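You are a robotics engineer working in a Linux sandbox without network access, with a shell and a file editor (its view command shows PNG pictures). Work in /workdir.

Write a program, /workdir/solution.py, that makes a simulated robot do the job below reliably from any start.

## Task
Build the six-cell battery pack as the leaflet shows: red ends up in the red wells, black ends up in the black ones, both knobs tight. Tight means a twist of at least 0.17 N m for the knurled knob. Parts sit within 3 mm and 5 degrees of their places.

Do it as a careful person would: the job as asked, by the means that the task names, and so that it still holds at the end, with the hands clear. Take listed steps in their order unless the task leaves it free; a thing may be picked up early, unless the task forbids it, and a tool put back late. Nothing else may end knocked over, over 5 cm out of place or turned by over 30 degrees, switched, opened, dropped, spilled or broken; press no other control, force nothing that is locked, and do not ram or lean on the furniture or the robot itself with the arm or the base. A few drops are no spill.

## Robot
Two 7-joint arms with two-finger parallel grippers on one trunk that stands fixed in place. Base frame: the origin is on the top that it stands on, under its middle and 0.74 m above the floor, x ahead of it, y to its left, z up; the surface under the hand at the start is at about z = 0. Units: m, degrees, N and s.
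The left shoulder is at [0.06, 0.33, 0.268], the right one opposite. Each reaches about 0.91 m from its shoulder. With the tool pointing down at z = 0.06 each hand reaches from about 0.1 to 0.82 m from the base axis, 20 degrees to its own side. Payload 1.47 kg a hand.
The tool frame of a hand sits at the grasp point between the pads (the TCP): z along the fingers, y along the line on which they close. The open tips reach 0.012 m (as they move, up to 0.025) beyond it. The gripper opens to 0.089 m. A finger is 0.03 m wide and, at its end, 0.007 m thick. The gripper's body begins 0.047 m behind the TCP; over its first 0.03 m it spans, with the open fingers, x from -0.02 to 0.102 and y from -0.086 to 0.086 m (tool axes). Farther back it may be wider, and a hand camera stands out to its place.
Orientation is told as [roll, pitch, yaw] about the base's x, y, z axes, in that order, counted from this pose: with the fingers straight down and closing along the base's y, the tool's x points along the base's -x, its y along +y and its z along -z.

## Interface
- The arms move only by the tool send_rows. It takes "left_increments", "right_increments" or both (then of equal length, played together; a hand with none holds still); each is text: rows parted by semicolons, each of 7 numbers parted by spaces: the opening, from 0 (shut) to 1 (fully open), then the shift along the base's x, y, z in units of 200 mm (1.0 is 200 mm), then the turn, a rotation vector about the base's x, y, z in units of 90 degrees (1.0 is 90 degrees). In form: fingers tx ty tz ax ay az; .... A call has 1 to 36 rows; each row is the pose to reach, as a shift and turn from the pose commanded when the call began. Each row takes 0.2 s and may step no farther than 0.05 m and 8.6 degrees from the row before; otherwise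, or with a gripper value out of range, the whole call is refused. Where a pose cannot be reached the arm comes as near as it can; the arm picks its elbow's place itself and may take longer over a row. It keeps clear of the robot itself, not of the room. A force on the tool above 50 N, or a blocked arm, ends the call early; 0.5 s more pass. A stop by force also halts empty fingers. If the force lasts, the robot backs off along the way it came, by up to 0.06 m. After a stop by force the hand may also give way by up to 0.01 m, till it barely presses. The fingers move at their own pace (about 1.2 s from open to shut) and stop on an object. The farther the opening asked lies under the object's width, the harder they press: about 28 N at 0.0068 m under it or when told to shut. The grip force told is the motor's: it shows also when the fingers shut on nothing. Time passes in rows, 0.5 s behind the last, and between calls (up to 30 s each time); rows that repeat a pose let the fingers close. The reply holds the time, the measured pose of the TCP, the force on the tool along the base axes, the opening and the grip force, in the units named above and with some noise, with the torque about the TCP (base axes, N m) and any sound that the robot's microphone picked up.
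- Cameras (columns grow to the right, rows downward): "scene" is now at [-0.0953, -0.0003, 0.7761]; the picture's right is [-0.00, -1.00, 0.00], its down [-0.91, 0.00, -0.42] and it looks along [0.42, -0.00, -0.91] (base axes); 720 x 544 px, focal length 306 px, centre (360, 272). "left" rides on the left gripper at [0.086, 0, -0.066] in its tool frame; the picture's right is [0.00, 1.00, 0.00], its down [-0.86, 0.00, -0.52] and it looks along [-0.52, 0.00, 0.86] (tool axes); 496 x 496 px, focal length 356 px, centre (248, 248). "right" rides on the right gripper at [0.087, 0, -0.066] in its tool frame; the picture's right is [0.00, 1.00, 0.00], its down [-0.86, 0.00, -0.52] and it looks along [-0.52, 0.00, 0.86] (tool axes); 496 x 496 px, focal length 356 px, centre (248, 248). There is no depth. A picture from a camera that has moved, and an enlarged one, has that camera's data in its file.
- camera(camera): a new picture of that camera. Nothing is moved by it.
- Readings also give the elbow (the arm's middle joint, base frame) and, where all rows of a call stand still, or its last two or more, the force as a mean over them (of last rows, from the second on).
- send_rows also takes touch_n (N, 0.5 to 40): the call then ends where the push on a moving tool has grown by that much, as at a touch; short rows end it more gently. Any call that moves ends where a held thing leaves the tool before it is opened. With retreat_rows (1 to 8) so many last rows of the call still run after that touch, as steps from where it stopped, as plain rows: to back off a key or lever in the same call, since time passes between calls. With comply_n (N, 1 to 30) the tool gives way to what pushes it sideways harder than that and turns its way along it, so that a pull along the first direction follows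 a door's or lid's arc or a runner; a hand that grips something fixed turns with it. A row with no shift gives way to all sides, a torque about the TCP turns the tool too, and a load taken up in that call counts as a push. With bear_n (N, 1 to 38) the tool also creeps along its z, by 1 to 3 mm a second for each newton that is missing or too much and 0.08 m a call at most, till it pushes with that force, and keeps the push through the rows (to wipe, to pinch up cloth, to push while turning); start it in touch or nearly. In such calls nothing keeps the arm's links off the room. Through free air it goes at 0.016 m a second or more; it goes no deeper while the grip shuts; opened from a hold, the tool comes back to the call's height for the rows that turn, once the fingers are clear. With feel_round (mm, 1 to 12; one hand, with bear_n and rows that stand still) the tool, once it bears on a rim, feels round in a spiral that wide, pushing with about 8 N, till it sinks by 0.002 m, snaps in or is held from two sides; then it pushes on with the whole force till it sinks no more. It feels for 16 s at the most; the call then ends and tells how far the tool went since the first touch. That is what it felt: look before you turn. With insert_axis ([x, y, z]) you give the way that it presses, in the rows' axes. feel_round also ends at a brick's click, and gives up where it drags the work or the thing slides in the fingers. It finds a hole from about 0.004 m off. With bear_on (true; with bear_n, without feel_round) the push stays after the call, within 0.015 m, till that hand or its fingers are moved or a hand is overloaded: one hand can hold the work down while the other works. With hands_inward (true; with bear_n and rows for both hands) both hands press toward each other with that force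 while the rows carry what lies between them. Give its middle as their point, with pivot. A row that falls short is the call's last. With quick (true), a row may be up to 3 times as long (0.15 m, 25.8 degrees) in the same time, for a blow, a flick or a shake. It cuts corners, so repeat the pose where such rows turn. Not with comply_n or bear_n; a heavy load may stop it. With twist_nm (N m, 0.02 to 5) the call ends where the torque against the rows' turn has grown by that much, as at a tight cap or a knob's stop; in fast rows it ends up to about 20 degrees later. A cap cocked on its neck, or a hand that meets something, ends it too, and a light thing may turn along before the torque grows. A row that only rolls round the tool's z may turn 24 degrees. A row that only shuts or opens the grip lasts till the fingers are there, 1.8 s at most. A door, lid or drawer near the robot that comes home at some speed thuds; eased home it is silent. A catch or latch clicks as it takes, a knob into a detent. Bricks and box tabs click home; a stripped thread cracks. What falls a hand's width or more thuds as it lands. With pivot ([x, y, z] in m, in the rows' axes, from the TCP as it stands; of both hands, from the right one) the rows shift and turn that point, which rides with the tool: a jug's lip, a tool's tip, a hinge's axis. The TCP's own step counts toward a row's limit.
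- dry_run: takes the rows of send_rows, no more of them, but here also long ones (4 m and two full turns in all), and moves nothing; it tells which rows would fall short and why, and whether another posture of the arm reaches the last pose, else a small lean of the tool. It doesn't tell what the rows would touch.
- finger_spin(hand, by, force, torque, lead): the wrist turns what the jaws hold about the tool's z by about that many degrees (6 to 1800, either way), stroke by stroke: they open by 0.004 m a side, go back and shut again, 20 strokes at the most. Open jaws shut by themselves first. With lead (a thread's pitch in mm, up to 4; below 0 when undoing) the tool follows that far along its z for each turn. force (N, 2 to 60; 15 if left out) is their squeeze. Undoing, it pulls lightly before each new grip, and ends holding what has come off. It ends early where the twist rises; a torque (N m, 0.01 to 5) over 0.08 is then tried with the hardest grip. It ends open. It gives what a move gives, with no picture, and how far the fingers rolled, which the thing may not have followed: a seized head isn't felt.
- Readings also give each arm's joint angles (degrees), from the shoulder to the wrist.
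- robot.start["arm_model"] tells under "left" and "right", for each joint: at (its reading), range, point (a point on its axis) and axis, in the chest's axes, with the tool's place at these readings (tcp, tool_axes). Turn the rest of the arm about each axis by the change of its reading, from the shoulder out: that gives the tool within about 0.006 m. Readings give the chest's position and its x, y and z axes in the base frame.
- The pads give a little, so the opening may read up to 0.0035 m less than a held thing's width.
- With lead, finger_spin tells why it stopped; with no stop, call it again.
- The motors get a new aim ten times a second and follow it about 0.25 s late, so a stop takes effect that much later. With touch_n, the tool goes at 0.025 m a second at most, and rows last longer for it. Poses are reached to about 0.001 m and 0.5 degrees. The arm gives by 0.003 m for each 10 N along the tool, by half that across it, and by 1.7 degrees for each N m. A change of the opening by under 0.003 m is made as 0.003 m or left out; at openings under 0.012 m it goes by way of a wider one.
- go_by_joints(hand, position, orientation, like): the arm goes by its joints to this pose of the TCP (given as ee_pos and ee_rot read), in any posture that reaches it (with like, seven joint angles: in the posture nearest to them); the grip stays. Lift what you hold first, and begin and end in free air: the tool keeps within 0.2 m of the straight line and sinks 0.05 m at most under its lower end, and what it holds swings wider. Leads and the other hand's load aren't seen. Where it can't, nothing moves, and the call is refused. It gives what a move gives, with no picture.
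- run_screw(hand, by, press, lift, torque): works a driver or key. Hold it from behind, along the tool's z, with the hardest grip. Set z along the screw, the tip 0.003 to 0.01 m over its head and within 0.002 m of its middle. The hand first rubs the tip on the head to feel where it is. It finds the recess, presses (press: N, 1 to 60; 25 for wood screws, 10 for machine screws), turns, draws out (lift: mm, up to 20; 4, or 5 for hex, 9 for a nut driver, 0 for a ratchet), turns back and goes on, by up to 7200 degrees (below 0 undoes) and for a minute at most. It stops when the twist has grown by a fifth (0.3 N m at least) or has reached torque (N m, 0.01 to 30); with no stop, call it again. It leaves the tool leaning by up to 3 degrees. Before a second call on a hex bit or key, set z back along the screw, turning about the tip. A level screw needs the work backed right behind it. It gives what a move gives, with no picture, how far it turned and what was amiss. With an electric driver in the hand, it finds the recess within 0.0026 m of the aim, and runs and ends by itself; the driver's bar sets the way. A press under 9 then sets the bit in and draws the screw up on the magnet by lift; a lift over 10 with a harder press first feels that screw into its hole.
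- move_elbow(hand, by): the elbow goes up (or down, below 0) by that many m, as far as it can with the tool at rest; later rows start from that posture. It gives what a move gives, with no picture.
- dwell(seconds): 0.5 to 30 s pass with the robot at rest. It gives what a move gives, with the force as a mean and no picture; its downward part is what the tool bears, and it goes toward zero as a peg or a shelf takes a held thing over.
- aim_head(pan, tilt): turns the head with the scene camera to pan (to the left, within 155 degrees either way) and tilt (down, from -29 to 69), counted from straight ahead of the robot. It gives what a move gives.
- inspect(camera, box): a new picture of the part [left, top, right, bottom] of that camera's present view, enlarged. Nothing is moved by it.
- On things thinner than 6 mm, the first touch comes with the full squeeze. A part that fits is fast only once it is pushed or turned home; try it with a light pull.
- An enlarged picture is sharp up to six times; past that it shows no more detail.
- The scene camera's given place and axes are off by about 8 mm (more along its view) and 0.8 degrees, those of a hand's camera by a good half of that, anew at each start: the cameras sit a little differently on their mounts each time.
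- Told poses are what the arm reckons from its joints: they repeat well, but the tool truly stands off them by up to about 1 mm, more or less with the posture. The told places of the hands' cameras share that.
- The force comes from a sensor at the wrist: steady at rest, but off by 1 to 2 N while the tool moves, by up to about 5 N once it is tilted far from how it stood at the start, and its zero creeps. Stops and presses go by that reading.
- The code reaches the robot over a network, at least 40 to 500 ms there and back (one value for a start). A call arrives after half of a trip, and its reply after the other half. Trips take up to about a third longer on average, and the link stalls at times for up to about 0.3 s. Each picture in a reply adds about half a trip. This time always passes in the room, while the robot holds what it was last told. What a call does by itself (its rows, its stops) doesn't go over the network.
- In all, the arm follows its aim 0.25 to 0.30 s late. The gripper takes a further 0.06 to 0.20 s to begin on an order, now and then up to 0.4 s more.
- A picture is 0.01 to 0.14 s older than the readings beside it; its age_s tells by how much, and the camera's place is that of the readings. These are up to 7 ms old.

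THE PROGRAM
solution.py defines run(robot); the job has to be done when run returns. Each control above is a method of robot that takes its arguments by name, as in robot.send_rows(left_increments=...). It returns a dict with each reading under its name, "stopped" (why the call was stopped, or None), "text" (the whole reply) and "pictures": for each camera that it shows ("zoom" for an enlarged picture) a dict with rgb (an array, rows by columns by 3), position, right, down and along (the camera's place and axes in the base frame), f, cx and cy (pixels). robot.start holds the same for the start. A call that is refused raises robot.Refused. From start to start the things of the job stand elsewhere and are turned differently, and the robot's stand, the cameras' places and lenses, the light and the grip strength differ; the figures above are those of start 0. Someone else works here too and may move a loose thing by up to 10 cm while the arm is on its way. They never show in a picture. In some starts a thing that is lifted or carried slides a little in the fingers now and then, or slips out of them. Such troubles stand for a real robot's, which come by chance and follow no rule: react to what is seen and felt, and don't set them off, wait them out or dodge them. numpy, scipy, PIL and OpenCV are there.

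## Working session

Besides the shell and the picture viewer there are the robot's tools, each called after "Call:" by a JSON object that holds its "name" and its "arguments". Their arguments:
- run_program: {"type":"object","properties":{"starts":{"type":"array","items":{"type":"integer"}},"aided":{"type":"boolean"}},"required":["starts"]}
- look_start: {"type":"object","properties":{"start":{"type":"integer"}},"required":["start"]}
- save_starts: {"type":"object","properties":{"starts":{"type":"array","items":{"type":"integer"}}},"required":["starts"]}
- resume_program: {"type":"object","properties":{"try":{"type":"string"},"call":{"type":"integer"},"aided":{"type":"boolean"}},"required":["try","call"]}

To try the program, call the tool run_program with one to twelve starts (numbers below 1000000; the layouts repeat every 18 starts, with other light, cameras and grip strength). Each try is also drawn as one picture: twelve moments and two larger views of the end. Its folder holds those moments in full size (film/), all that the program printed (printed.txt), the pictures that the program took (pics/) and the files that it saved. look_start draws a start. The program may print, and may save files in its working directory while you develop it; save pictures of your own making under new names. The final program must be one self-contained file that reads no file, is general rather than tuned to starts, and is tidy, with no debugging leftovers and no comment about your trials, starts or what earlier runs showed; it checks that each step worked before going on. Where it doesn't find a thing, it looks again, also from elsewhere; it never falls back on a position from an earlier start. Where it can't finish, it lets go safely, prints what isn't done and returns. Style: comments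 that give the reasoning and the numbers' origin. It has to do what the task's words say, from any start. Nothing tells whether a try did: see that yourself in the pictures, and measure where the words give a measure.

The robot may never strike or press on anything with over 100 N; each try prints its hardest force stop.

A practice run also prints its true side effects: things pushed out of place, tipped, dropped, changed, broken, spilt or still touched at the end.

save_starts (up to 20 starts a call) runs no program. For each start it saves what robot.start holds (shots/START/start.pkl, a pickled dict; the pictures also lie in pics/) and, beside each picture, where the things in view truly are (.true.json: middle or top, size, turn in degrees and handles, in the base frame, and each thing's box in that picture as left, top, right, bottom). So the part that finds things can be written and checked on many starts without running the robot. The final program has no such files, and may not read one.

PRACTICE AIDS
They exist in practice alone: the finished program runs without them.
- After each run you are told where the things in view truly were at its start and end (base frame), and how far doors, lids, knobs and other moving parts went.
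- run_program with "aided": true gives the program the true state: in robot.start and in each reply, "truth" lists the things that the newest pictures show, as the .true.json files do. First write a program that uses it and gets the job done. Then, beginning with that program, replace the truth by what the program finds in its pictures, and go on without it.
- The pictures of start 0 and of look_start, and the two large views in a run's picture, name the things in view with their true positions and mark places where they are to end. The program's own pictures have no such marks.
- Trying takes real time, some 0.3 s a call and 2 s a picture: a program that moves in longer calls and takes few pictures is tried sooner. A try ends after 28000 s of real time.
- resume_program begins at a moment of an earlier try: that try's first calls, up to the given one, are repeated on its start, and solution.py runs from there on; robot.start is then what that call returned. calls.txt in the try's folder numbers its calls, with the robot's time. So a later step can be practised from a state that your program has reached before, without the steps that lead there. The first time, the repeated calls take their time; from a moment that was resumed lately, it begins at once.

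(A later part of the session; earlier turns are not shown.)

```bash
cd /workdir && sed -n 420,900p solution.py
```

```text
    for reach in reaches:
        scales = [view.per_mm(T[:3, 3]) for view in views]
        sets = [edges(shape, shifted(T, slide), view, max(2.5, reach * s), spacing)
                for view, slide, s in zip(views, slides, scales)]
        if sum((weight > 0).sum() for *_, weight in sets) < 8:
            return T, 0.0
        for tight in (0.7, 0.4, 0.25):
            H = np.diag(hold)
            g = -hold * np.concatenate([T[:3, 3] - start[:3, 3], rotvec(T[:3, :3] @ start[:3, :3].T), *slides])
            hits = total = 0
            for k, (view, s, (points, normals, found, weight)) in enumerate(zip(views, scales, sets)):
                world = apply(T, points) + slides[k]
                miss = ((found - view.project(world)) * normals).sum(1)
                J = np.zeros((len(points), len(hold)))
                J[:, :3] = J[:, 6 + 3 * k:9 + 3 * k] = slopes(view, world, normals)
                J[:, 3:6] = np.cross(world - T[:3, 3], J[:, :3])
                noise = max(1.0, tight * reach * s)
                w = weight * robust(miss, 1.5 * noise) / (2 * noise) ** 2
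                H, g = H + (J.T * w) @ J, g + J.T @ (w * miss)
                hits += ((weight > 0) & (np.abs(miss) < max(1.2, 0.35 * s))).sum()
                total += len(points)
            step = np.linalg.solve(H, g)
            T, slides, score = nudged(T, step[:6]), slides + step[6:].reshape(n, 3), hits / max(total, 1)
    return T, score


# ---------------------------------------------------------------- the kit and the gripper
# Sizes in mm, from the task's text and from outlines fitted to close pictures of the parts.

PITCH = 25 * MM                    # between wells
WELLS = [(i * PITCH, j * PITCH) for i in (-1, 0, 1) for j in (-0.5, 0.5)]
POSTS = [(-48 * MM, 0), (48 * MM, 0)]
DECK = 38 * MM                     # the carrier's top face over the table
BOARD = 12 * MM                    # the board's top over the table
STUD = 76 * MM                     # each post's tip over the carrier's top face
# Kit axes: origin in the middle of the carrier's top face, x along it to the robot's right, y away.
RINGS = [(-145, 15), (-205, 15), (-265, 15), (-120, 85), (-180, 85), (-240, 85)]
PINS = [(-165, -54), (-235, -54)]
CAMERA = pose(turn(Y, -31.15) @ np.array([[0, -1, 0], [1, 0, 0], [0, 0, 1.0]]), (86.5 * MM, 0, -66.1 * MM))
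OPEN = 88.8 * MM
FOREARM = 58 * MM  # the radius kept free round the forearm and the wrist
LET_GO = 5 * MM    # opening by this much more than a part's width frees it


def body(points, tint=None):
    return Piece(np.asarray(points) * MM, tint)


def mark(points, tint, facing=Z):
    return Piece(np.asarray(points) * MM, tint, facing)


def tip_reach(opening):
    """How far the finger tips reach beyond the TCP: they ride on 55 mm links."""
    return 12.5 * MM + np.sqrt(0.055 ** 2 - (opening / 2 - 8.8 * MM) ** 2) - 42.0 * MM


def finger_shape(opening):
    def plate(half_width, low, high, sides, corner):
        p = slab(half_width, (high - low) / 2, sides, corner)
        return np.column_stack([p[:, 0], p[:, 2], p[:, 1] + (low + high) / 2])

    tip, gap = tip_reach(opening) / MM, opening / 2 / MM
    shape = []
    for s in (-1, 1):
        shape += [body(plate(14.6, tip - 38.5, tip - 1.3, [s * gap, s * (gap + 2.05)], 2.8), "dark"),
                  body(plate(15.75, tip - 39.5, tip, [s * (gap + 2.05), s * (gap + 6.95)], 3.7), "dark"),
                  body(plate(7.6, tip - 45, tip - 7.1, [s * (gap + 6), s * (gap + 14)], 7), "dark"),
                  body(block((-17, s * (gap + 1), tip - 80), (17, s * (gap + 24), tip - 38)))]
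    return shape


CARRIER = [mark(slab(56, 27, [0], 8), "light"), body(slab(55.5, 26.5, [-26, -0.5], 8))]
CARRIER += [body(block((-69, -8, -24), (-56, 8, -12)))]  # the amber tab
CARRIER += [mark(ring(12.3, 0, np.array(well) / MM), "dark") for well in WELLS]
for _x in (-48, 48):
    CARRIER += [body(lathe([(5, 0), (5, 37)], (_x, 0), 12)), body(lathe([(3, 37), (3, 76)], (_x, 0), 12))]
BOARD_SHAPE = [body(block((-310, -90, -38), (310, 150, -26)), "gold"),
               body(block((-310, 142, -26), (310, 150, -4)), "gold")]
RING_SHAPE = [body(lathe([(14.3, -26), (14.3, -14)], at, 16)) for at in RINGS]


class Kind:
    """A sort of part: its look (main body first), its half sizes, and the ways in which it may come to rest.

    A stance is an axis of the part, a lean about it, and the span and step of the headings worth trying.
    A part that has fallen may also lean on something, by its side or by its end, near one of the angles in `leans`.
    """

    def __init__(self, name, count, shape, half, round_, stances, leans=()):
        self.name, self.count, self.shape, self.round = name, count, shape, round_
        self.half = np.array(half) * MM
        self.size = 2 * np.linalg.norm(self.half[1:] if round_ else self.half)
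        self.plate = self.size > 0.1  # the grid and the cover
        self.points = np.vstack([piece.points for piece in shape])
        self.stances, self.leans = (
            [turn(Z, yaw) @ turn(axis, lean) for axis, lean, span, step in ways for yaw in range(0, span, step)]
            for ways in (stances, itertools.product([X] if round_ else [X, Y], leans, [360], [15])))

    def depth(self, R):
        """How far the part reaches below its middle when it is turned like this."""
        return -(self.points @ R[2]).min()

    def foot(self, T):
        """Where the part bears on what is under it: its lowest point if it leans, else its middle."""
        return T[:3, 3] if is_level(T[:3, :3]) else apply(T, self.points[np.argmin(self.points @ T[2, :3])])

    def settled(self, T):
        """Where the part comes to lie when it is let go: a leaning plate turns about the edge that it stands on."""
        if not self.plate or is_level(T[:3, :3]):
            return T
        fall, foot = swing(T[:3, 2], np.sign(T[2, 2] + 1e-9) * Z), self.foot(T)
        return pose(fall, foot - fall @ foot) @ T


CELL = Kind("cell", 6, [
    body(lathe([(10.5, -23.1), (10.5, 20.9)]), "teal"),
    body(lathe([(10.5, 20.9), (10.5, 33.3), (9.8, 34.05)]), "red"),
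    body(lathe([(10.5, -23.1), (10.5, -34.3), (9.8, -35)]), "dark"),
    body(lathe([(4.5, 34), (4.5, 35)], n=12)), mark(ring(8.65, -35.05), "light", -Z)], (10.5, 10.5, 35), True,
    [(X, 0, 1, 1), (X, 180, 1, 1), (X, 90, 360, 12), (X, 45, 360, 30), (X, 135, 360, 30)], range(10, 180, 20))
GRID = Kind("grid", 1, [body(slab(56, 27, [-7, 7], 8), "red")]
            + [mark(ring(11.1, 7, np.array(well) / MM), "dark") for well in WELLS]
            + [mark(ring(3, 7, (x, 0)), "dark") for x in (-48, 48)], (56, 27, 7), False,
            [(X, 0, 180, 6), (X, 88, 360, 12)], range(15, 90, 20))
BRIDGE = Kind("bridge", 3, [
    body(np.vstack([slab(10.9, 23.3, [-1.2, 5.1], 1.4), slab(10.5, 22.9, [-2.2, 6.1], 1),
                    slab(9.5, 21.9, [-2.6, 6.5])]), "blue"),
    mark(slab(4, 17.9, [6.5]), "red")]
    + [body(lathe([(9.7, -2.6), (9.7, -4.8), (8.2, -6.5)], (0, y)), "red") for y in (-12.5, 12.5)],
    (11, 23.5, 6.5), False,
    [(X, 0, 180, 12), (X, 180, 180, 12), (X, 30, 360, 20), (Y, 45, 360, 15), (Y, 90, 360, 15), (Y, 135, 360, 20)],
    range(15, 180, 30))
COVER = Kind("cover", 1, [body(slab(55.8, 26.9, [-5, 5], 8), "dark"),
                          mark(slab(33, 14.75, [5]) - [0, 6.25, 0], "light"),
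                          mark(slab(33.2, 6.4, [5]) + [0, 14.8, 0], "teal")]
             + [mark(ring(3, z, (x, 0)), "dark", Z * np.sign(z)) for x in (-48, 48) for z in (-5, 5)],
             (55.8, 26.9, 5), False, [(X, 0, 360, 6), (X, 180, 180, 6)], [*range(15, 170, 20), -15, -35, -55])
KNOB = Kind("knob", 2, [body(lathe([(10.9, -6.5), (12.4, -5), (12.4, 5.4), (11.4, 6.5)]), "gold")],
            (12.4, 12.4, 6.5), True, [(X, 0, 1, 1), (X, 45, 360, 30), (X, 90, 180, 20)])
KINDS = (COVER, GRID, CELL, BRIDGE, KNOB)  # the big ones first: they hide the small ones


# ---------------------------------------------------------------- finding the kit, truing the cameras

def find_board(view):
    """The kit's axes, roughly: the board is the one wooden rectangle of its size on the table."""
    step = 4 * MM
    xs, ys = np.arange(0.06, 0.66, step), np.arange(-0.7, 0.7, step)
    level = np.stack(np.meshgrid(xs, ys, [BOARD], indexing="ij"), -1)[:, :, 0]
    uv = view.project(level)
    colours = view.colours(uv)
    warm = _chroma(0, 2)(colours)
    wood = ((warm > np.median(warm) + 0.09) & view.inside(uv)).astype(np.float32) - 0.4
    best = (0.45, None)
    for yaw in range(-40, 41, 2):
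        corners = slab(0.31, 0.12, [0])[[0, 1, 3, 2], :2] @ turn(Z, yaw - 90)[:2, :2].T / step
        half = np.ceil(np.abs(corners).max(0)).astype(int)
        stamp = cv2.fillConvexPoly(np.zeros(2 * half + 1, np.float32), (corners + half)[:, ::-1].astype(np.int32), 1)
        match = cv2.filter2D(wood, -1, stamp, borderType=cv2.BORDER_CONSTANT) / (0.6 * stamp.sum())
        if match.max() > best[0]:
            middle = level[np.unravel_index(match.argmax(), match.shape)]
            best = (match.max(), pose(turn(Z, yaw - 90), middle) @ pose(None, (0, -0.03, DECK - BOARD)))
    if best[1] is None:
        return None
    T, score = fit(BOARD_SHAPE + CARRIER, best[1], [view], (20, 14, 9, 6, 4), (0.03, 0.03, 0.03, 2, 2, 5), 3)
    return T if score > 0.4 else None


def levelled(T, z):
    return pose(turn(Z, heading(T[:3, 0])), (*T[:2, 3], z))


def true_camera(mount, carrier, finger_views, carrier_views, reaches):
    """Fits a hand camera's mount, and the carrier's pose with it; returns both and a score.

    The fingers fix the camera's place on the hand; the carrier, seen from several sides, fixes its aim.
    """
    spread = np.array([5 * MM, 5 * MM, 8 * MM, *np.radians([0.5] * 3), 0.02, 0.02, 0.02, *np.radians([0.15, 0.15, 5])])
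    start, score = carrier, 0.0
    for reach in reaches:
        sets = []
        for view, shape in finger_views + [(view, CARRIER) for view in carrier_views]:
            view.pose = view.told @ mount
            T = carrier if shape is CARRIER else view.tool
            scale = view.per_mm(T[:3, 3])
            sets.append((view, shape is CARRIER, scale, edges(shape, T, view, max(2.5, reach * scale))))
        for tight in (0.7, 0.4, 0.25):
            off = np.concatenate([mount[:3, 3], rotvec(mount[:3, :3]), carrier[:3, 3] - start[:3, 3],
                                  rotvec(carrier[:3, :3] @ start[:3, :3].T)])
            H, g, hits = np.diag(1 / spread ** 2), -off / spread ** 2, []
            for view, of_carrier, scale, (points, normals, found, weight) in sets:
                view.pose = view.told @ mount
                world = apply(carrier if of_carrier else view.tool, points)
                miss = ((found - view.project(world)) * normals).sum(1)
                slope, axes = slopes(view, world, normals), view.told[:3, :3]
                J = np.hstack([-slope @ axes, -np.cross(world - view.eye, slope) @ axes,
                               slope * of_carrier, np.cross(world - carrier[:3, 3], slope) * of_carrier])
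                noise = max(1.0, tight * reach * scale)
                w = weight * robust(miss, 1.5 * noise) / ((4 if of_carrier else 2) * noise) ** 2
                H, g = H + (J.T * w) @ J, g + J.T @ (w * miss)
                hits.append(((weight > 0) & (np.abs(miss) < 1.5)).sum() / max(len(miss), 1))
            step = np.linalg.solve(H, g)
            mount, carrier, score = nudged(mount, step[:6]), nudged(carrier, step[6:]), min(hits)
    return mount, carrier, score


def find_carrier(view, near, steps=1):
    """The carrier's pose near a guess. Starts half a well apart, so many each way, keep the fit off the wrong well."""
    shifts = itertools.product(np.arange(-steps, steps + 1) * PITCH / 2, repeat=2)
    fits = [fit(CARRIER, near @ pose(None, (*s, 0)), [view], (8, 5, 3, 1.5), (0.02, 0.02, 0.02, 1, 1, 5), 9)
            for s in shifts]
    return max(fits, key=lambda f: f[1])


def white_of(view, carrier):
    """The camera's colour cast, from the bare corners of the carrier's top face."""
    corners = np.array(list(itertools.product((-50, -45, 45, 50), (-20, -15, 15, 20), [0]))) * MM
    return np.median(hues(view.colours(view.project(apply(carrier, corners)))), 0)[:2]


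def red_wells(view, carrier):
    """Which wells have a red ring: those whose red over green lies above the mean of all six."""
    rings = np.array([ring(11.8 * MM, 0, well) for well in WELLS])
    redness = np.median(hues(view.colours(view.project(apply(carrier, rings))))[..., 0], 1)
    return redness > redness.mean()


# ---------------------------------------------------------------- driving the robot

CRUISE = 0.16  # TCP height at which the finger tips pass 10 mm over the finished pack


class Trouble(Exception):
    """A step did not work; the job goes on from a fresh look."""


class OutOfReach(Trouble):
    """An arm did not get to a pose from the posture that it was in."""


class NotFound(Trouble):
    """A part was looked for all over the table in vain."""


def zoom_box(view, point, span):
    """A box in the view round a point, `span` metres across there (pictures are sharp up to six times)."""
    aspect = view.size / view.size.min()
    half = np.clip(view.per_mm(point) * span / MM, view.size.min() / 6, view.size.min()) * aspect / 2
    middle = np.clip(view.project(point) + 0.5, half, view.size - half)
    return [int(round(v)) for v in (*(middle - half), *(middle + half))]


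class Hand:
    """One arm. Its poses are counted as its camera tells them, so that what it sees and where it goes agree."""

    def __init__(self, robot, side, readings):
        self.robot, self.side, self.readings = robot, side, readings
        start = robot.start
        axes = Rotation.from_matrix(np.array(start["chest axes"]).T).as_matrix()
        self.chain = Chain(start["arm_model"][side], pose(axes, start["chest position"]))
        self.out = np.sign(self.chain.shoulder[1])  # +1 for the left arm
        self.mount, self.bias, self.white = np.eye(4), np.zeros(3), np.zeros(2)
        self.asked = OPEN
        self.load = None  # a Part whose pose is in the tool's axes
        self.width = 0.0  # of the load, between the pads
        self.missed = []  # poses that the arm turned out not to reach
        self.tried = []   # poses used since a part last went in: what failed once may well fail in the same way again
        self.wide = View(start["pictures"][side])
        self.note_offset(self.wide)
        # Out to the side with the upper arm plumb: it hides nothing from the head and leaves the other arm room.
        self.rest = pose(upright(45 * self.out), self.chain.shoulder * [1, 1, 0] + [0.22, 0.4 * self.out, 0.3])

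    def read(self, name):
        return self.readings[f"{self.side}_{name}"]

    def read_pose(self):
        return pose(Rotation.from_euler("xyz", self.read("ee_rot"), degrees=True).as_matrix() @ DOWN,
                    self.read("ee_pos"))

    def note_offset(self, view):
        view.tool = view.told @ inv(CAMERA)
        read = self.read_pose()
        self.offset = np.concatenate([view.tool[:3, 3] - read[:3, 3], rotvec(view.tool[:3, :3] @ read[:3, :3].T)])

    @property
    def pose(self):
        return nudged(self.read_pose(), self.offset)

    @property
    def opening(self):
        return self.read("opening")

    @property
    def force(self):
        return np.array(self.readings.get(f"{self.side}_mean force", self.read("ft_force")), float)

    def holds(self):
        """Whether the part that was taken is still between the pads, which give by up to 3.5 mm."""
        return self.load is not None and self.opening > self.width - 4.5 * MM

    def call(self, control, **arguments):
        try:
            reply = getattr(self.robot, control)(**arguments)
        except self.robot.Refused as refusal:
            raise Trouble(f"{control} was refused: {refusal}") from refusal
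        if f"{self.side}_ee_pos" in reply:
            self.readings.update(reply)
        return reply

    def rows(self, poses):
        """The arm takes its aims in whole millimetres and half degrees, so whole steps of these land nearest."""
        now, last, rows = self.pose, np.zeros(3), []
        for T in poses:
            spin = np.degrees(rotvec(T[:3, :3] @ now[:3, :3].T))
            last = min((spin, spin - 360 * unit(spin)), key=lambda v: np.linalg.norm(v - last))
            rows.append((self.asked / OPEN, *np.round((T[:3, 3] - now[:3, 3]) / MM) / 200, *np.round(2 * last) / 180))
        return {f"{self.side}_increments": ";".join(" ".join(f"{v:.6f}" for v in row) for row in rows)}

    def play(self, poses, **options):
        """Goes through the poses, a row each; returns why the move stopped early, or None."""
        poses = list(poses)
        while poses:
            # A row is a turn from the call's start; past half a circle that is a poor way to tell a lean.
            now = self.pose
            n = next((i for i, T in enumerate(poses[:36]) if apart(T, now)[1] > 170), 36)
            reply = self.call("send_rows", **self.rows(poses[:n]), **options)
            if any("out of reach" in key or "leant on" in key for key in reply):
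                self.missed.append(poses[-1])
                raise OutOfReach(f"the {self.side} arm did not get freely to a pose")
            if reply["stopped"]:
                return reply["stopped"]
            poses = poses[n:]
        return None

    def cruise(self, poses, **options):
        """Like play, for long ways: eight rows at a time, before which the elbow is put back on top."""
        for first in range(0, len(poses), 8):
            self.raise_elbow()
            stop = self.play(poses[first:first + 8], **options)
            if stop:
                return stop
        return None

    def line(self, goal, speed=0.15, **options):
        """A straight move; rows last 0.2 s and may turn 8.6 degrees."""
        now = self.pose
        step = np.concatenate([goal[:3, 3] - now[:3, 3], rotvec(goal[:3, :3] @ now[:3, :3].T)])
        distance, degrees = apart(goal, now)
        n = int(np.ceil(max(distance / (0.2 * speed), degrees / 7, 1)))
        return self.play([nudged(now, step * k / n) for k in range(1, n + 1)] + [goal], **options)

    def go(self, goal, speed=0.15):
        """A straight move that should meet nothing."""
        stop = self.line(goal, speed)
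        if stop:
            raise Trouble(f"the {self.side} arm was stopped: {stop}")

    def settle(self, goal, point=(0, 0, 0), speed=0.05):
        """Goes to the pose, till that point (tool axes) is as near to its place as the arm's steps allow."""
        for again in range(3):
            now = self.pose
            turned = again < 2 and np.degrees(np.abs(rotvec(goal[:3, :3] @ now[:3, :3].T))).max() > 0.35
            R = (goal if turned else now)[:3, :3]
            aim = pose(R, apply(goal, point) - R @ point)
            if not turned and (np.abs(aim[:3, 3] - now[:3, 3]) < np.array([0.6 + 0.1 * again] * 2 + [1]) * MM).all():
                break
            self.go(aim, speed)

    def shift(self, by, speed=0.04):
        self.go(shifted(self.pose, by), speed)

    def feel(self, by, speed, push=3):
        """A straight move that ends at a touch of so many newtons; returns whether it did."""
        stop = self.line(shifted(self.pose, by), speed, touch_n=push)
        if stop and "as much as was asked" not in stop:
            raise Trouble(f"the {self.side} arm was stopped: {stop}")
        return bool(stop)

    def fingers(self, opening):
        self.asked = float(np.clip(opening, 0, OPEN))
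        self.play([self.pose] * 3)

    @property
    def askew(self):
        """How far the upper arm or the forearm has rolled from the elbow-up posture that the plans count on."""
        return np.abs(self.chain.solve(self.pose)[0][0] - self.read("joint angles"))[[2, 4]].max()

    @property
    def sag(self):
        """How much lower the forearm lies than in the elbow-up posture."""
        planned, actual = self.chain.forearm(np.array([self.chain.solve(self.pose)[0][0], self.read("joint angles")]))
        return (planned - actual)[:, 2].max()

    def raise_elbow(self):
        """The upper arm rolls bit by bit as the wrist winds; past 55 degrees the elbow would soon swing out."""
        limit, before = 55, np.inf
        while limit < abs(self.read("joint angles")[2]) < before - 4:
            limit, before = 30, abs(self.read("joint angles")[2])
            self.call("move_elbow", hand=self.side, by=0.3)

    def take_posture(self, q):
        R, p = (value[0] for value in self.chain.forward(q[None])[:2])
        self.call("go_by_joints", hand=self.side, position=p.tolist(), like=q.tolist(),
                  orientation=Rotation.from_matrix(R @ DOWN).as_euler("xyz", degrees=True).tolist())

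    def go_to_rest(self):
        """Has the arm rise and go to the rest pose by its joints, which unwinds it."""
        with contextlib.suppress(OutOfReach):
            self.rise(self.rest[2, 3] - 5 * MM)
        rest = self.chain.solve(self.rest)[0][0]
        with contextlib.suppress(Trouble):
            return self.take_posture(rest)
        # A flipped wrist swings the tool wider than one call may. Level the forearm, swing it out along the table,
        # away from the wall behind the leaflets, and turn the wrist back there, 30 degrees at a time.
        aside = np.array([80 * np.sign(rest[0]), 15, 0, 75, *rest[4:]])
        for joints in ([1, 3], [0, 2], [5], [4], [6]):
            for _ in range(9):
                q = np.array(self.read("joint angles"))
                to_go = np.abs(aside - q)[joints].max()
                if to_go > 10:
                    q[joints] += (aside - q)[joints] * min(1, 30 / to_go)
                    self.take_posture(q)
        return self.take_posture(rest)

    def rise(self, height):
        if self.pose[2, 3] < height:
            self.raise_elbow()
            self.shift((height - self.pose[2, 3]) * Z, 0.1)

    def reaches(self, poses):
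        """Asks the robot whether the arm gets to these poses in turn."""
        return "every row is in reach" in self.call("dry_run", **self.rows(poses))["text"]

    def strain(self, poses, world):
        """A cost for each pose, from nearness to the joints' limits and to things; infinite if it cannot be taken."""
        q, room = self.chain.solve(poses)
        arm = self.chain.forearm(q)
        other_arm = pillar(np.eye(4), self.chain.shoulder * [1, -1, 1] / MM, 90, 0, 700)
        things = [thing for thing in world.solids() if thing not in world.feet] + [other_arm]
        gap = np.min([thing.distance(arm).min(1) for thing in things], 0) - FOREARM
        # The arm chooses its own elbow, which shifts the last joint by some tens of degrees, for better or worse.
        last = (self.chain.range[6, 1] - np.abs(q[:, 6])) / 3
        across = np.maximum(0, -self.out * poses[:, 1, 3])
        across += 3 * np.maximum(0, across - 0.15)  # farther over, the forearm comes near the other arm
        misses = alike(poses, self.missed)
        cost = 8 / np.maximum(np.minimum(room, last), 0.6) + 0.01 / (np.abs(gap) + 0.005) + 8 * across
        cost += 10 * misses + 2 * alike(poses, self.tried)
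        return np.where((room > 5) & (gap > 0) & (misses < 2), cost, np.inf), q

    def look(self, point=None, span=0.1):
        """A picture of the hand's camera, enlarged round the point if one is given."""
        if point is None:
            picture = self.call("camera", camera=self.side)["pictures"][self.side]
        else:
            self.wide.pose = self.pose @ CAMERA @ self.mount
            box = zoom_box(self.wide, point, span)
            picture = self.call("inspect", camera=self.side, box=box)["pictures"]["zoom"]
        view = View(picture, self.mount, self.bias, self.white)
        self.note_offset(view)
        view.fingers = [(piece, view.tool, 0.8 * MM) for piece in finger_shape(self.opening)]
        if self.load:
            view.held = [(piece, view.tool @ self.load.pose, 0.8 * MM) for piece in self.load.kind.shape
                         if piece.planes is not None]
        return view

    def route(self, start, joints, goal, height):
        """Poses up to that height, across, and down to the goal, winding the wrist the way its joints allow."""
        first, last = self.chain.solve([start, goal])[0]
        first[6] = joints[6] + wrap(first[6] - joints[6])

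        def split(R):
            lean = swing(-Z, R[:, 2])
            return rotvec(lean), heading(-(lean.T @ R)[:, 0])

        by_joints = self.chain.forward(np.linspace(first, last, 24))[0]
        yaws = np.unwrap([split(R)[1] for R in by_joints], period=360)
        (lean0, yaw0), (lean1, yaw1) = split(start[:3, :3]), split(goal[:3, :3])
        winding = yaws[-1] - yaws[0]
        winding += wrap(yaw1 - yaw0 - winding)
```

```bash
cd /workdir && sed -n 900,1340p solution.py
```

```text
        winding += wrap(yaw1 - yaw0 - winding)
        a, b = (np.append(T[:2, 3], max(T[2, 3], height)) for T in (start, goal))
        degrees = np.hypot(winding, np.degrees(np.linalg.norm(lean1 - lean0)))
        # The elbow folds up at about 0.2 m from the shoulder: swing round it rather than cut across.
        hub, shares = self.chain.shoulder[:2], np.linspace(0, 1, 101)
        path = a + (b - a) * shares[:, None]
        radii = np.linalg.norm(path[:, :2] - hub, axis=1, keepdims=True)
        widening = np.linalg.norm(b - a) + degrees / 500
        least = np.minimum(radii[0] + widening * shares, radii[-1] + widening * shares[::-1]).clip(0, 0.28)
        path[:, :2] = hub + unit(path[:, :2] - hub) * np.maximum(radii, least[:, None])
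        # Rows of 30 mm and 7 degrees at the most.
        rows = np.append(0, np.cumsum(np.maximum(np.linalg.norm(np.diff(path, axis=0), axis=1) / 0.03, degrees / 700)))
        across = []
        for f in np.interp(np.linspace(0, rows[-1], int(rows[-1]) + 2)[1:], rows, shares):
            lean = Rotation.from_rotvec(lean0 + (lean1 - lean0) * f).as_matrix()
            across.append(pose(lean @ turn(Z, yaw0 + winding * f) @ DOWN, [np.interp(f, shares, p) for p in path.T]))

        def climb(T, z0, z1):
            steps = int(np.ceil(abs(z1 - z0) / 0.025 - 1e-6))
            return [pose(T[:3, :3], (*T[:2, 3], z)) for z in np.linspace(z0, z1, steps + 1)[1:]]

        # Rows cut corners, so each corner's pose is given twice.
        up, down = climb(start, start[2, 3], a[2]), climb(goal, b[2], goal[2, 3])
        return up + up[-1:], across + across[-1:], down + down[-1:]


# ---------------------------------------------------------------- what stands where

class Part:
    def __init__(self, kind, T, score=1.0):
        self.kind, self.pose, self.score = kind, T, score

    @property
    def middle(self):
        return self.pose[:3, 3]

    @property
    def tilt(self):
        return angle(self.pose[:3, 2], Z)

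    def solid(self):
        return Solid(self.pose, self.kind.half, self.kind.round)


class Solid:
    """A box, or a cylinder about its z axis, to keep clear of."""

    def __init__(self, T, half, round_=False):
        self.back, self.half, self.round = inv(T), np.asarray(half, float), round_

    def distance(self, points):
        q = np.abs(apply(self.back, points))
        if self.round:
            q = np.stack([np.hypot(q[..., 0], q[..., 1]), q[..., 2]], -1) - self.half[1:]
        else:
            q = q - self.half
        return np.linalg.norm(np.maximum(q, 0), axis=-1) + np.minimum(q.max(-1), 0)


def solid(T, low, high, round_=False):
    """The solid between two corners, given in mm in the axes of T."""
    low, high = np.array(low) * MM, np.array(high) * MM
    return Solid(T @ pose(None, (low + high) / 2), np.abs(high - low) / 2, round_)


def pillar(T, at, radius, low, high):
    return solid(T, (at[0] - radius, at[1] - radius, low), (at[0] + radius, at[1] + radius, high), True)


def feet(shoulders, margin):
    """The arms' feet and their shoulders' housings, with a margin in mm."""
    return [pillar(np.eye(4), at / MM, radius + margin, low, high)
            for at in shoulders for radius, low, high in ((63, 0, 205), (98, 205, 335))]


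def skin(low, high, step):
    """Points on the faces of a box, in mm."""
    axes = [np.linspace(a, b, int(np.ceil(abs(b - a) / step)) + 1) for a, b in zip(low, high)]
    p = np.stack(np.meshgrid(*axes, indexing="ij"), -1).reshape(-1, 3)
    return p[((p == low) | (p == high)).any(1)]


def gripper_boxes(opening):
    """The gripper as boxes (mm, tool axes), each with the spacing of its test points."""
    tip, gap = tip_reach(opening) / MM, opening / 2 / MM
    boxes = [((-20, -54, -100), (20, 54, -47), 16), ((-30, -54, -150), (30, 54, -100), 20),
             ((-40, -40, -230), (40, 40, -150), 30), ((-56, -16, -117), (-28, 16, -81), 14),  # the box on its back
             ((72, -13, -97), (103, 13, -62), 14), ((30, -5, -124), (75, 5, -86), 16)]  # the camera and its bracket
    for s in (-1, 1):
        boxes += [((-12.5, s * gap, tip - 3), (12.5, s * (gap + 7), tip), 3.6),
                  ((-15.8, s * gap, tip - 17), (15.8, s * (gap + 7), tip - 2.5), 4),
                  ((-15.8, s * gap, tip - 40), (15.8, s * (gap + 7), tip - 21), 8),
                  ((-7.6, s * (gap + 7), tip - 40), (7.6, s * (gap + 14), tip - 7), 8),
                  ((-14, s * (gap + 2), tip - 55), (14, s * (gap + 24), tip - 40), 14),
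                  ((-12, s * (gap + 14), tip - 85), (12, s * (gap + 42), tip - 55), 16)]
    return boxes


class Cloud:
    """Test points on a body, and how much room each wants: more where they lie far apart."""

    def __init__(self, points, wants=0.0):
        self.points, self.wants = points, np.broadcast_to(wants, len(points))
        clump = np.unique(np.floor(points / 0.04), axis=0, return_inverse=True)[1].ravel()
        self.clumps = [(points[clump == k], self.wants[clump == k]) for k in range(clump.max() + 1)]
        self.middles = np.array([p.mean(0) for p, _ in self.clumps])
        self.radii = np.array([(np.linalg.norm(p - p.mean(0), axis=1) + w).max() for p, w in self.clumps])

    def room(self, poses, solids, enough=12 * MM):
        """For each pose, the least room between the body and the solids, up to `enough`."""
        poses = np.asarray(poses).reshape(-1, 4, 4)
        room = np.full(len(poses), enough)
        turns, places = np.swapaxes(poses[:, :3, :3], 1, 2), poses[:, None, :3, 3]
        # Clumps of points are tested as balls first; only those near a solid are tested point by point.
        balls = self.middles @ turns + places
        for thing in solids:
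            near = thing.distance(balls) - self.radii < room[:, None]
            for k in np.flatnonzero(near.any(0)):
                who, (points, wants) = np.flatnonzero(near[:, k] & (room > 0)), self.clumps[k]
                if len(who):
                    gaps = thing.distance(points @ turns[who] + places[who]) - wants
                    room[who] = np.minimum(room[who], gaps.min(1))
        return room


@functools.lru_cache(maxsize=64)
def gripper(*openings):
    """The space that the gripper takes at any of these openings."""
    boxes = {box for opening in openings for box in gripper_boxes(opening)}
    sets = [(skin(low, high, step), 0.3 * step if step > 8 else 0) for low, high, step in sorted(boxes)]
    return Cloud(np.vstack([p for p, _ in sets]) * MM, np.concatenate([np.full(len(p), r) for p, r in sets]) * MM)


@functools.lru_cache(maxsize=None)
def bulk(kind):
    """The space that a part takes."""
    points = skin(-kind.half / MM, kind.half / MM, 6) * MM
    if kind.round:
        across = np.linalg.norm(points[:, :2], axis=1, keepdims=True)
        points[:, :2] *= np.minimum(1, kind.half[0] / np.maximum(across, 1e-9))
    return Cloud(points)


class World:
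    """The kit's board and carrier, the loose parts, and those that are built in."""

    def __init__(self, board, shoulders):
        self.board = board    # the kit's axes, as they lie on the board
        self.carrier = board  # the carrier has a little play between its stops
        self.shoulders = shoulders
        self.feet = feet(shoulders, 17)  # the robot itself keeps its hands up to 17 mm off them
        self.mast = solid(np.eye(4), (-105, -55, 0), (70, 55, 700))  # it carries the head
        self.leaflets = 158 * MM  # at the nearest, they stand 8 mm behind the board
        self.loose, self.built = [], []
        self.staged = []  # where parts were set down since the last one was built in
        self.missing = {kind: [] for kind in KINDS}  # places where a part fell, or was not found at a close look

    def without(self, part, daring=False):
        """The world as it is without the part; if daring, also without the margins that are mostly not needed."""
        world = copy.copy(self)
        world.loose, world.built = ([p for p in parts if p is not part] for parts in (self.loose, self.built))
        if daring:  # the leaflets mostly stand 25 mm farther back than they may, and have gaps between them
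            world.leaflets, world.feet = self.leaflets + 25 * MM, feet(self.shoulders, 2)
        return world

    def solids(self):
        """What a hand has to keep clear of: the table first, then the board, then the rest."""
        B, C = self.board, self.carrier
        out = [solid(np.eye(4), (-2000, -2000, -500), (2000, 2000, 0)),
               solid(B, (-310, -90, -60), (310, 150, -26)), solid(B, (-310, 142, -60), (310, 150, -4)),
               solid(C, (-56, -27, -60), (56, 27, 0)), solid(C, (-69, -8, -60), (-56, 8, -12)),
               solid(C, (-61, -32, -60), (61, 32, -18)), solid(B, (115, -34, -60), (185, -6, -18)),  # the cover's block
               # Leaflets stand in a row behind the boards, 0.265 m high and leaning back by 28 degrees.
               solid(B @ pose(turn(X, -27), (0, self.leaflets, -DECK)), (-900, 0, -100), (900, 300, 305)),
               self.mast, *self.feet]
        out += [pillar(B, at, 14.3, -60, -14) for at in RINGS] + [pillar(B, at, 4, -60, -20) for at in PINS]
        for at in np.array(POSTS) / MM:
            out += [pillar(C, at, 4.5, 0, 37), pillar(C, at, 3, 0, 76)]
        return out + [part.solid() for part in self.loose + self.built]

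    def blockers(self, but, near):
        """What may hide a part at that place from a camera."""
        out = [(piece, self.board, 0.5 * MM) for piece in RING_SHAPE]
        out += [(piece, self.board, -1.5 * MM) for piece in BOARD_SHAPE]
        if but is not CARRIER:
            out += [(piece, self.carrier, 0) for piece in CARRIER]
        out += [(piece, part.pose, 0) for part in self.loose + self.built if part is not but
                for piece in part.kind.shape]
        return [(piece, at, grow) for piece, at, grow in out if piece.planes is not None
                and np.linalg.norm((apply(at, piece.middle) - near)[:2]) < piece.radius + 0.11]

    def hidden(self, part, tools):
        """For each of these tool poses, the share of the part that other things hide from the hand's camera."""
        half, eyes = part.kind.half, (tools @ CAMERA)[:, :3, 3]
        marks = apply(part.pose, np.vstack([0.7 * block(-half, half), np.diag(half), -np.diag(half)]))
        hidden = np.zeros((len(marks), len(eyes)), bool)
        for piece, at, grow in self.blockers(part, part.middle):
            back = inv(at)
            hidden |= [piece.hides(mark, apply(back, eyes), grow) for mark in apply(back, marks)]
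        return hidden.mean(0)

    def all(self, kind):
        return [part for part in self.loose + self.built if part.kind is kind]

    def floor(self, point):
        """The height of the board or the table under a point."""
        x, y, _ = apply(inv(self.board), point)
        return BOARD if abs(x) < 0.31 and -0.09 < y < 0.15 else 0.0

    def within(self, point, span):
        """Whether the point lies between the robot and the leaflets, within `span` to either side."""
        x, y, _ = apply(inv(self.board), point)
        return abs(x) < span and y < 0.175 and point[0] > (0.085 if abs(point[1]) < 0.055 else 0.02)

    def is_new(self, part, span):
        """Whether the part lies within that span, and not where another of its kind is known to be."""
        return self.within(part.middle, span) and all(other.solid().distance(part.middle) > 3 * MM
                                                      for other in self.all(part.kind))

    def over_pack(self, point, margin=0.0):
        x, y, _ = apply(inv(self.carrier), point)
        return bool(abs(x) < 0.06 + margin and abs(y) < 0.032 + margin)

    def on_stud(self, part):
        """Whether the part is a knob that sits upright on one of the studs, or just touches its tip."""
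        x, y, z = apply(inv(self.carrier), part.middle)
        off = np.linalg.norm(np.subtract(POSTS, (x, y)), axis=1).min()
        return part.kind is KNOB and part.tilt < 8 and off < 3 * MM and STUD - 2 * MM < z < STUD + KNOB.half[2] + MM

    @property
    def top(self):
        """The height of the pack so far."""
        return max([DECK] + [part.middle[2] + part.kind.half[2] for part in self.built])


# ---------------------------------------------------------------- finding the parts

SURE = 0.5   # a true part scores 0.6 or more, a wrong guess under 0.4
THERE = 0.3  # at a known pose: glare or a like background may hide half of the edges, but bare wood scores under 0.15


def fill(mask, uv, value=1):
    cv2.fillConvexPoly(mask, cv2.convexHull(np.round(uv * 8).astype(np.int32)), value, shift=3)


def painted(shape, T, view, scale, corner, size):
    """The shape as the view would show it: each pixel holds its piece's number plus one."""
    eye, out = apply(inv(T), view.eye), np.zeros(size[::-1], np.uint8)
    # The pieces are stacked along the part's z, so that gives the order in which they hide each other.
    for k in sorted(range(len(shape)), key=lambda k: shape[k].middle[2] * np.sign(eye[2])):
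        piece = shape[k]
        if piece.facing is None or (eye - piece.middle) @ piece.facing > 0:
            fill(out, (view.project(apply(T, piece.points)) + 0.5) * scale - 0.5 - corner, k + 1)
    return out


class Sighting:
    """A view's evidence for each colour: 1 where it shows, below 0 where not, 0 where a known thing explains it."""

    def __init__(self, view, world, but=None):
        self.view = view
        self.evidence = {tint: np.where(mask, 1, -0.7).astype(np.float32) for tint, mask in view.paints().items()}
        for piece, T, _ in view.fingers:
            self.explain(piece.points, T, self.evidence)
        self.explain(CARRIER[2].points, world.carrier, ["gold"])
        self.explain(CARRIER[1].points, world.carrier, ["red", "dark"])
        for part in world.built + world.loose:
            if part is not but:
                self.account(part)

    def explain(self, points, T, tints):
        world = apply(T, points)
        if ((world - self.view.eye) @ self.view.pose[:3, 2]).min() > 0.01:
            mask = np.zeros(self.view.size[::-1], np.uint8)
            fill(mask, self.view.project(world))
            width = 2 * int(1.5 * self.view.per_mm(world.mean(0))) + 3
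            mask = cv2.dilate(mask, np.ones((width, width), np.uint8)) > 0
            for tint in tints:
                self.evidence[tint][mask] = 0

    def account(self, part):
        self.explain(part.kind.points, part.pose, {p.tint for p in part.kind.shape} & set(self.evidence))

    def matcher(self, kind, near, slack):
        """A function that slides a stance's picture about the point: it gives the best line of sight and its merit."""
        view = self.view
        tints = sorted({piece.tint for piece in kind.shape} & set(self.evidence))
        per_mm = view.per_mm(near)
        scale = min(1.0, 44 * MM / kind.size / per_mm)
        half, play = (int(np.ceil(v / MM * per_mm * scale)) + 2 for v in (0.62 * kind.size, slack))
        middle = np.round((view.project(near) + 0.5) * scale - 0.5)
        small = [cv2.resize(self.evidence[t], None, fx=scale, fy=scale, interpolation=cv2.INTER_AREA) for t in tints]
        shift = np.column_stack([np.eye(2), half + play - middle])
        window = cv2.warpAffine(np.dstack(small), shift, (2 * (half + play) + 1,) * 2)
        # Marks that are only shades (holes, bare metal) say nothing about colour.
        table = np.array([[0] * len(tints)] + [[t == p.tint and (p.facing is None or t != "dark") for t in tints]
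                                               for p in kind.shape], np.float32)

        def match(R):
            stamp = table[painted(kind.shape, pose(R, near), view, scale, middle - half, (2 * half + 1,) * 2)]
            _, merit, _, at = cv2.minMaxLoc(cv2.matchTemplate(window, stamp, cv2.TM_CCORR))
            return unit(view.ray(view.project(near) + (np.array(at) - play) / scale)), merit / (per_mm * scale) ** 2

        return match

    def agreement(self, kind, T):
        """How much of the part's main body (mm^2) has its colour, and how much of it should show."""
        view, main = self.view, kind.shape[0]
        rows, columns = np.nonzero(painted(kind.shape, T, view, 1, 0, view.size) == 1)
        stride = len(rows) // 500 + 1
        rows, columns = rows[::stride], columns[::stride]
        rays = view.ray(np.column_stack([columns, rows]))
        depth = main.crossing(apply(inv(T), view.eye), rays @ T[:3, :3], 0.5 * MM)[0]
        evidence = self.evidence[main.tint][rows, columns][view.sees(view.eye + rays * depth[:, None])]
        return np.array([(evidence > 0).sum(), (evidence != 0).sum()]) * stride / view.per_mm(T[:3, 3]) ** 2


def guesses(kind, sightings, near, slack, world, floor):
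    """The likeliest poses of a part near the point, going by its colours alone, each with its merit."""
    eyes = [sighting.view.eye for sighting in sightings]
    matchers = [sighting.matcher(kind, near, slack) for sighting in sightings]

    def guess(R):
        rays, merits = zip(*(match(R) for match in matchers))
        # Lines of sight are good to about 1 mm; the height at which the part would rest, to about 6 mm.
        across = [np.eye(3) - np.outer(ray, ray) for ray in rays]
        H, g = sum(across) + np.diag([0, 0, 1 / 36]), sum(A @ eye for A, eye in zip(across, eyes))
        p = np.linalg.solve(H, g + Z * (BOARD + kind.depth(R)) / 36)
        p = np.linalg.solve(H, g + Z * ((floor or world.floor(kind.foot(pose(R, p)))) + kind.depth(R)) / 36)
        miss = sum(np.linalg.norm(A @ (p - eye)) for A, eye in zip(across, eyes))
        # One view cannot tell a lean from its mirror image; in doubt, a part lies level.
        return sum(merits) * (1.08 if is_level(R) else 1) / (1 + (miss / (12 * MM)) ** 2), pose(R, p)

    def refined(best):
        """Between two stances a leaning plate's end moves 15 mm, too far for the edges to draw it in."""
        for step, axis in itertools.product((8, 4, 4, 2), np.eye(3)):
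            best = max([best] + [guess(turn(axis, by) @ best[1][:3, :3]) for by in (step, -step)], key=lambda g: g[0])
        return best

    def five_best(stances):
        return sorted(map(guess, stances), key=lambda g: -g[0])[:5]

    # In a single view, any strip of shadow passes for a leaning plate seen edge-on.
    found = five_best(kind.stances) + [refined(g) for g in five_best(kind.leans if len(sightings) > 1 else [])]
    return [(merit, T) for merit, T in found if merit > max(40, 0.8 * max(merit for merit, _ in found))]


def identify(kind, sightings, near, slack, world, but=None, floor=None):
    """The part of that kind near the point, by its likeliest poses fitted to the edges; None if there is none."""
    views, best = [sighting.view for sighting in sightings], None
    starts = guesses(kind, sightings, near, slack, world, floor)
    if but:
        starts.append((max([merit for merit, _ in starts], default=40), but.pose))
    for view in views:
        view.blockers = world.blockers(but, near)
    for merit, T in starts:
        firm = (0.01, 0.01, 0.003, 6, 6, 15) if len(views) == 1 else (0.01, 0.01, 0.01, 20, 20, 20)
        T, score = fit(kind.shape, T, views, (4, 3, 2, 1.5, 1), firm, 3 if len(views) == 1 else 6)
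        coloured, shown = np.sum([sighting.agreement(kind, T) for sighting in sightings], 0)
        score *= min(1, coloured / max(0.65 * shown, 1))
        # Better a guess that explains much of the picture than one that fits a corner of it.
        worth = score * np.sqrt(coloured * merit)
        if coloured > 60 and (best is None or worth > best[0]):
            best = (worth, Part(kind, T, score))
    if best is None or best[1].score < SURE:
        return None
    return grounded(laid_flat(face_up(best[1], views), views), views, world)


def face_up(part, views):
    """Tells a knob's two faces apart: only its underside has a dark hole, 5 mm wide."""
    if part.kind is KNOB:
        view, side = max(itertools.product(views, (1, -1)),
                         key=lambda o: o[1] * unit(o[0].eye - part.middle) @ part.pose[:3, 2])
        circles = (lathe([(r, 6.5 * side) for r in radii]) * MM for radii in ((0.6, 1.3), (3.9, 4.4, 9)))
        middle, face = (view.colours(view.project(apply(part.pose, points))).sum(1) for points in circles)
        if (np.median(middle) < 0.7 * np.median(face)) == (side > 0):
            part.pose = part.pose @ pose(turn(X, 180))
    return part


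def laid_flat(part, views):
    """A part that seems nearly level most likely is level: fit it again, knowing that."""
    level = pose(squared(part.pose[:3, :3]), part.middle)
    lean = apart(level, part.pose)[1]
    if lean < 15 and (abs(level[2, 2]) > 0.9 or not part.kind.round):
        T, score = fit(part.kind.shape, level, views, (1.5, 1), (0.01, 0.01, 0.002, 1e-3, 1e-3, 10))
        if score > part.score - (15 - lean) / 120:
            part.pose, part.score = T, max(score, part.score)
    return part


def grounded(part, views, world):
    """Seen from afar, heights err by a few millimetres: a part that nearly rests on the table or the board does."""
    gap = part.middle[2] - part.kind.depth(part.pose[:3, :3]) - world.floor(part.kind.foot(part.pose))
    error = gap - np.clip(gap, -0.5 * MM, 0.5 * MM)  # that much may be the arm's own error, which it repeats
    if error and -5 * MM < gap < 3 * MM and not world.over_pack(part.middle):
        firm = (0.01, 0.01, 0.01 * MM, 1e-3, 1e-3, 10)
        part.pose = fit(part.kind.shape, shifted(part.pose, -error * Z), views, (3, 1.5, 1), firm)[0]
    return part


def spot(kind, view, world, span):
    """Adds the parts of that kind, not yet known, that the view shows within `span` to either side of the carrier."""
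    sighting = Sighting(view, world)
    per_mm = view.per_mm(view.on_level(view.size / 2, BOARD))
    evidence = sighting.evidence[kind.shape[0].tint]
    untried = np.ones(evidence.shape, bool)
    width = 2 * int((1 if kind.plate else 1.5) * per_mm) + 1
    least = (700 if kind.plate else 70) * per_mm ** 2
    while sum(part.kind is kind for part in world.built) < kind.count:
        mask = cv2.morphologyEx(((evidence > 0) & untried).astype(np.uint8), cv2.MORPH_OPEN,
                                np.ones((width, width), np.uint8))
        _, labels, stats, middles = cv2.connectedComponentsWithStats(mask)
        whole = (stats[:, :2] > 2).all(1) & (stats[:, :2] + stats[:, 2:4] < view.size - 2).all(1)
        blobs = [k for k in np.argsort(-stats[:, 4]) if k and whole[k] and stats[k, 4] > least
                 and view.ray(middles[k])[2] < -0.3 and world.within(view.on_level(middles[k], 0.05), span)]
        if not blobs:
            break
        k = blobs[0]
        slack = min(0.06, 0.3 * stats[k, 2:4].max() / per_mm * MM + 0.2 * kind.size)
        floors = [None] + [world.top] * world.over_pack(view.on_level(middles[k], world.top + 0.01))
        found = [identify(kind, [sighting], view.on_level(middles[k], (floor or 0) + 0.025), slack, world, floor=floor)
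                 for floor in floors]
        found = [part for part in found if part and world.is_new(part, span)
                 and all(np.linalg.norm(part.middle - place) > 15 * MM for place in world.missing[kind])]
        if found:
            world.loose.append(max(found, key=lambda part: part.score))
            sighting.account(world.loose[-1])
        else:
            untried[labels == k] = False
    # The kit holds only so many of each: the poorest fits beyond that number are something else.
    spare = len(world.all(kind)) - kind.count
    for part in sorted((p for p in world.loose if p.kind is kind), key=lambda p: p.score)[:max(spare, 0)]:
        world.loose.remove(part)


def seek(kind, sightings, place, world):
    """A part not yet known, within 0.12 m of the place; it is tried wherever the views agree on its colours."""
    step = 6 * MM
    points = np.moveaxis(np.mgrid[-0.12:0.12:step, -0.12:0.12:step, step:0.13:step], 0, -1) + place * [1, 1, 0]
```

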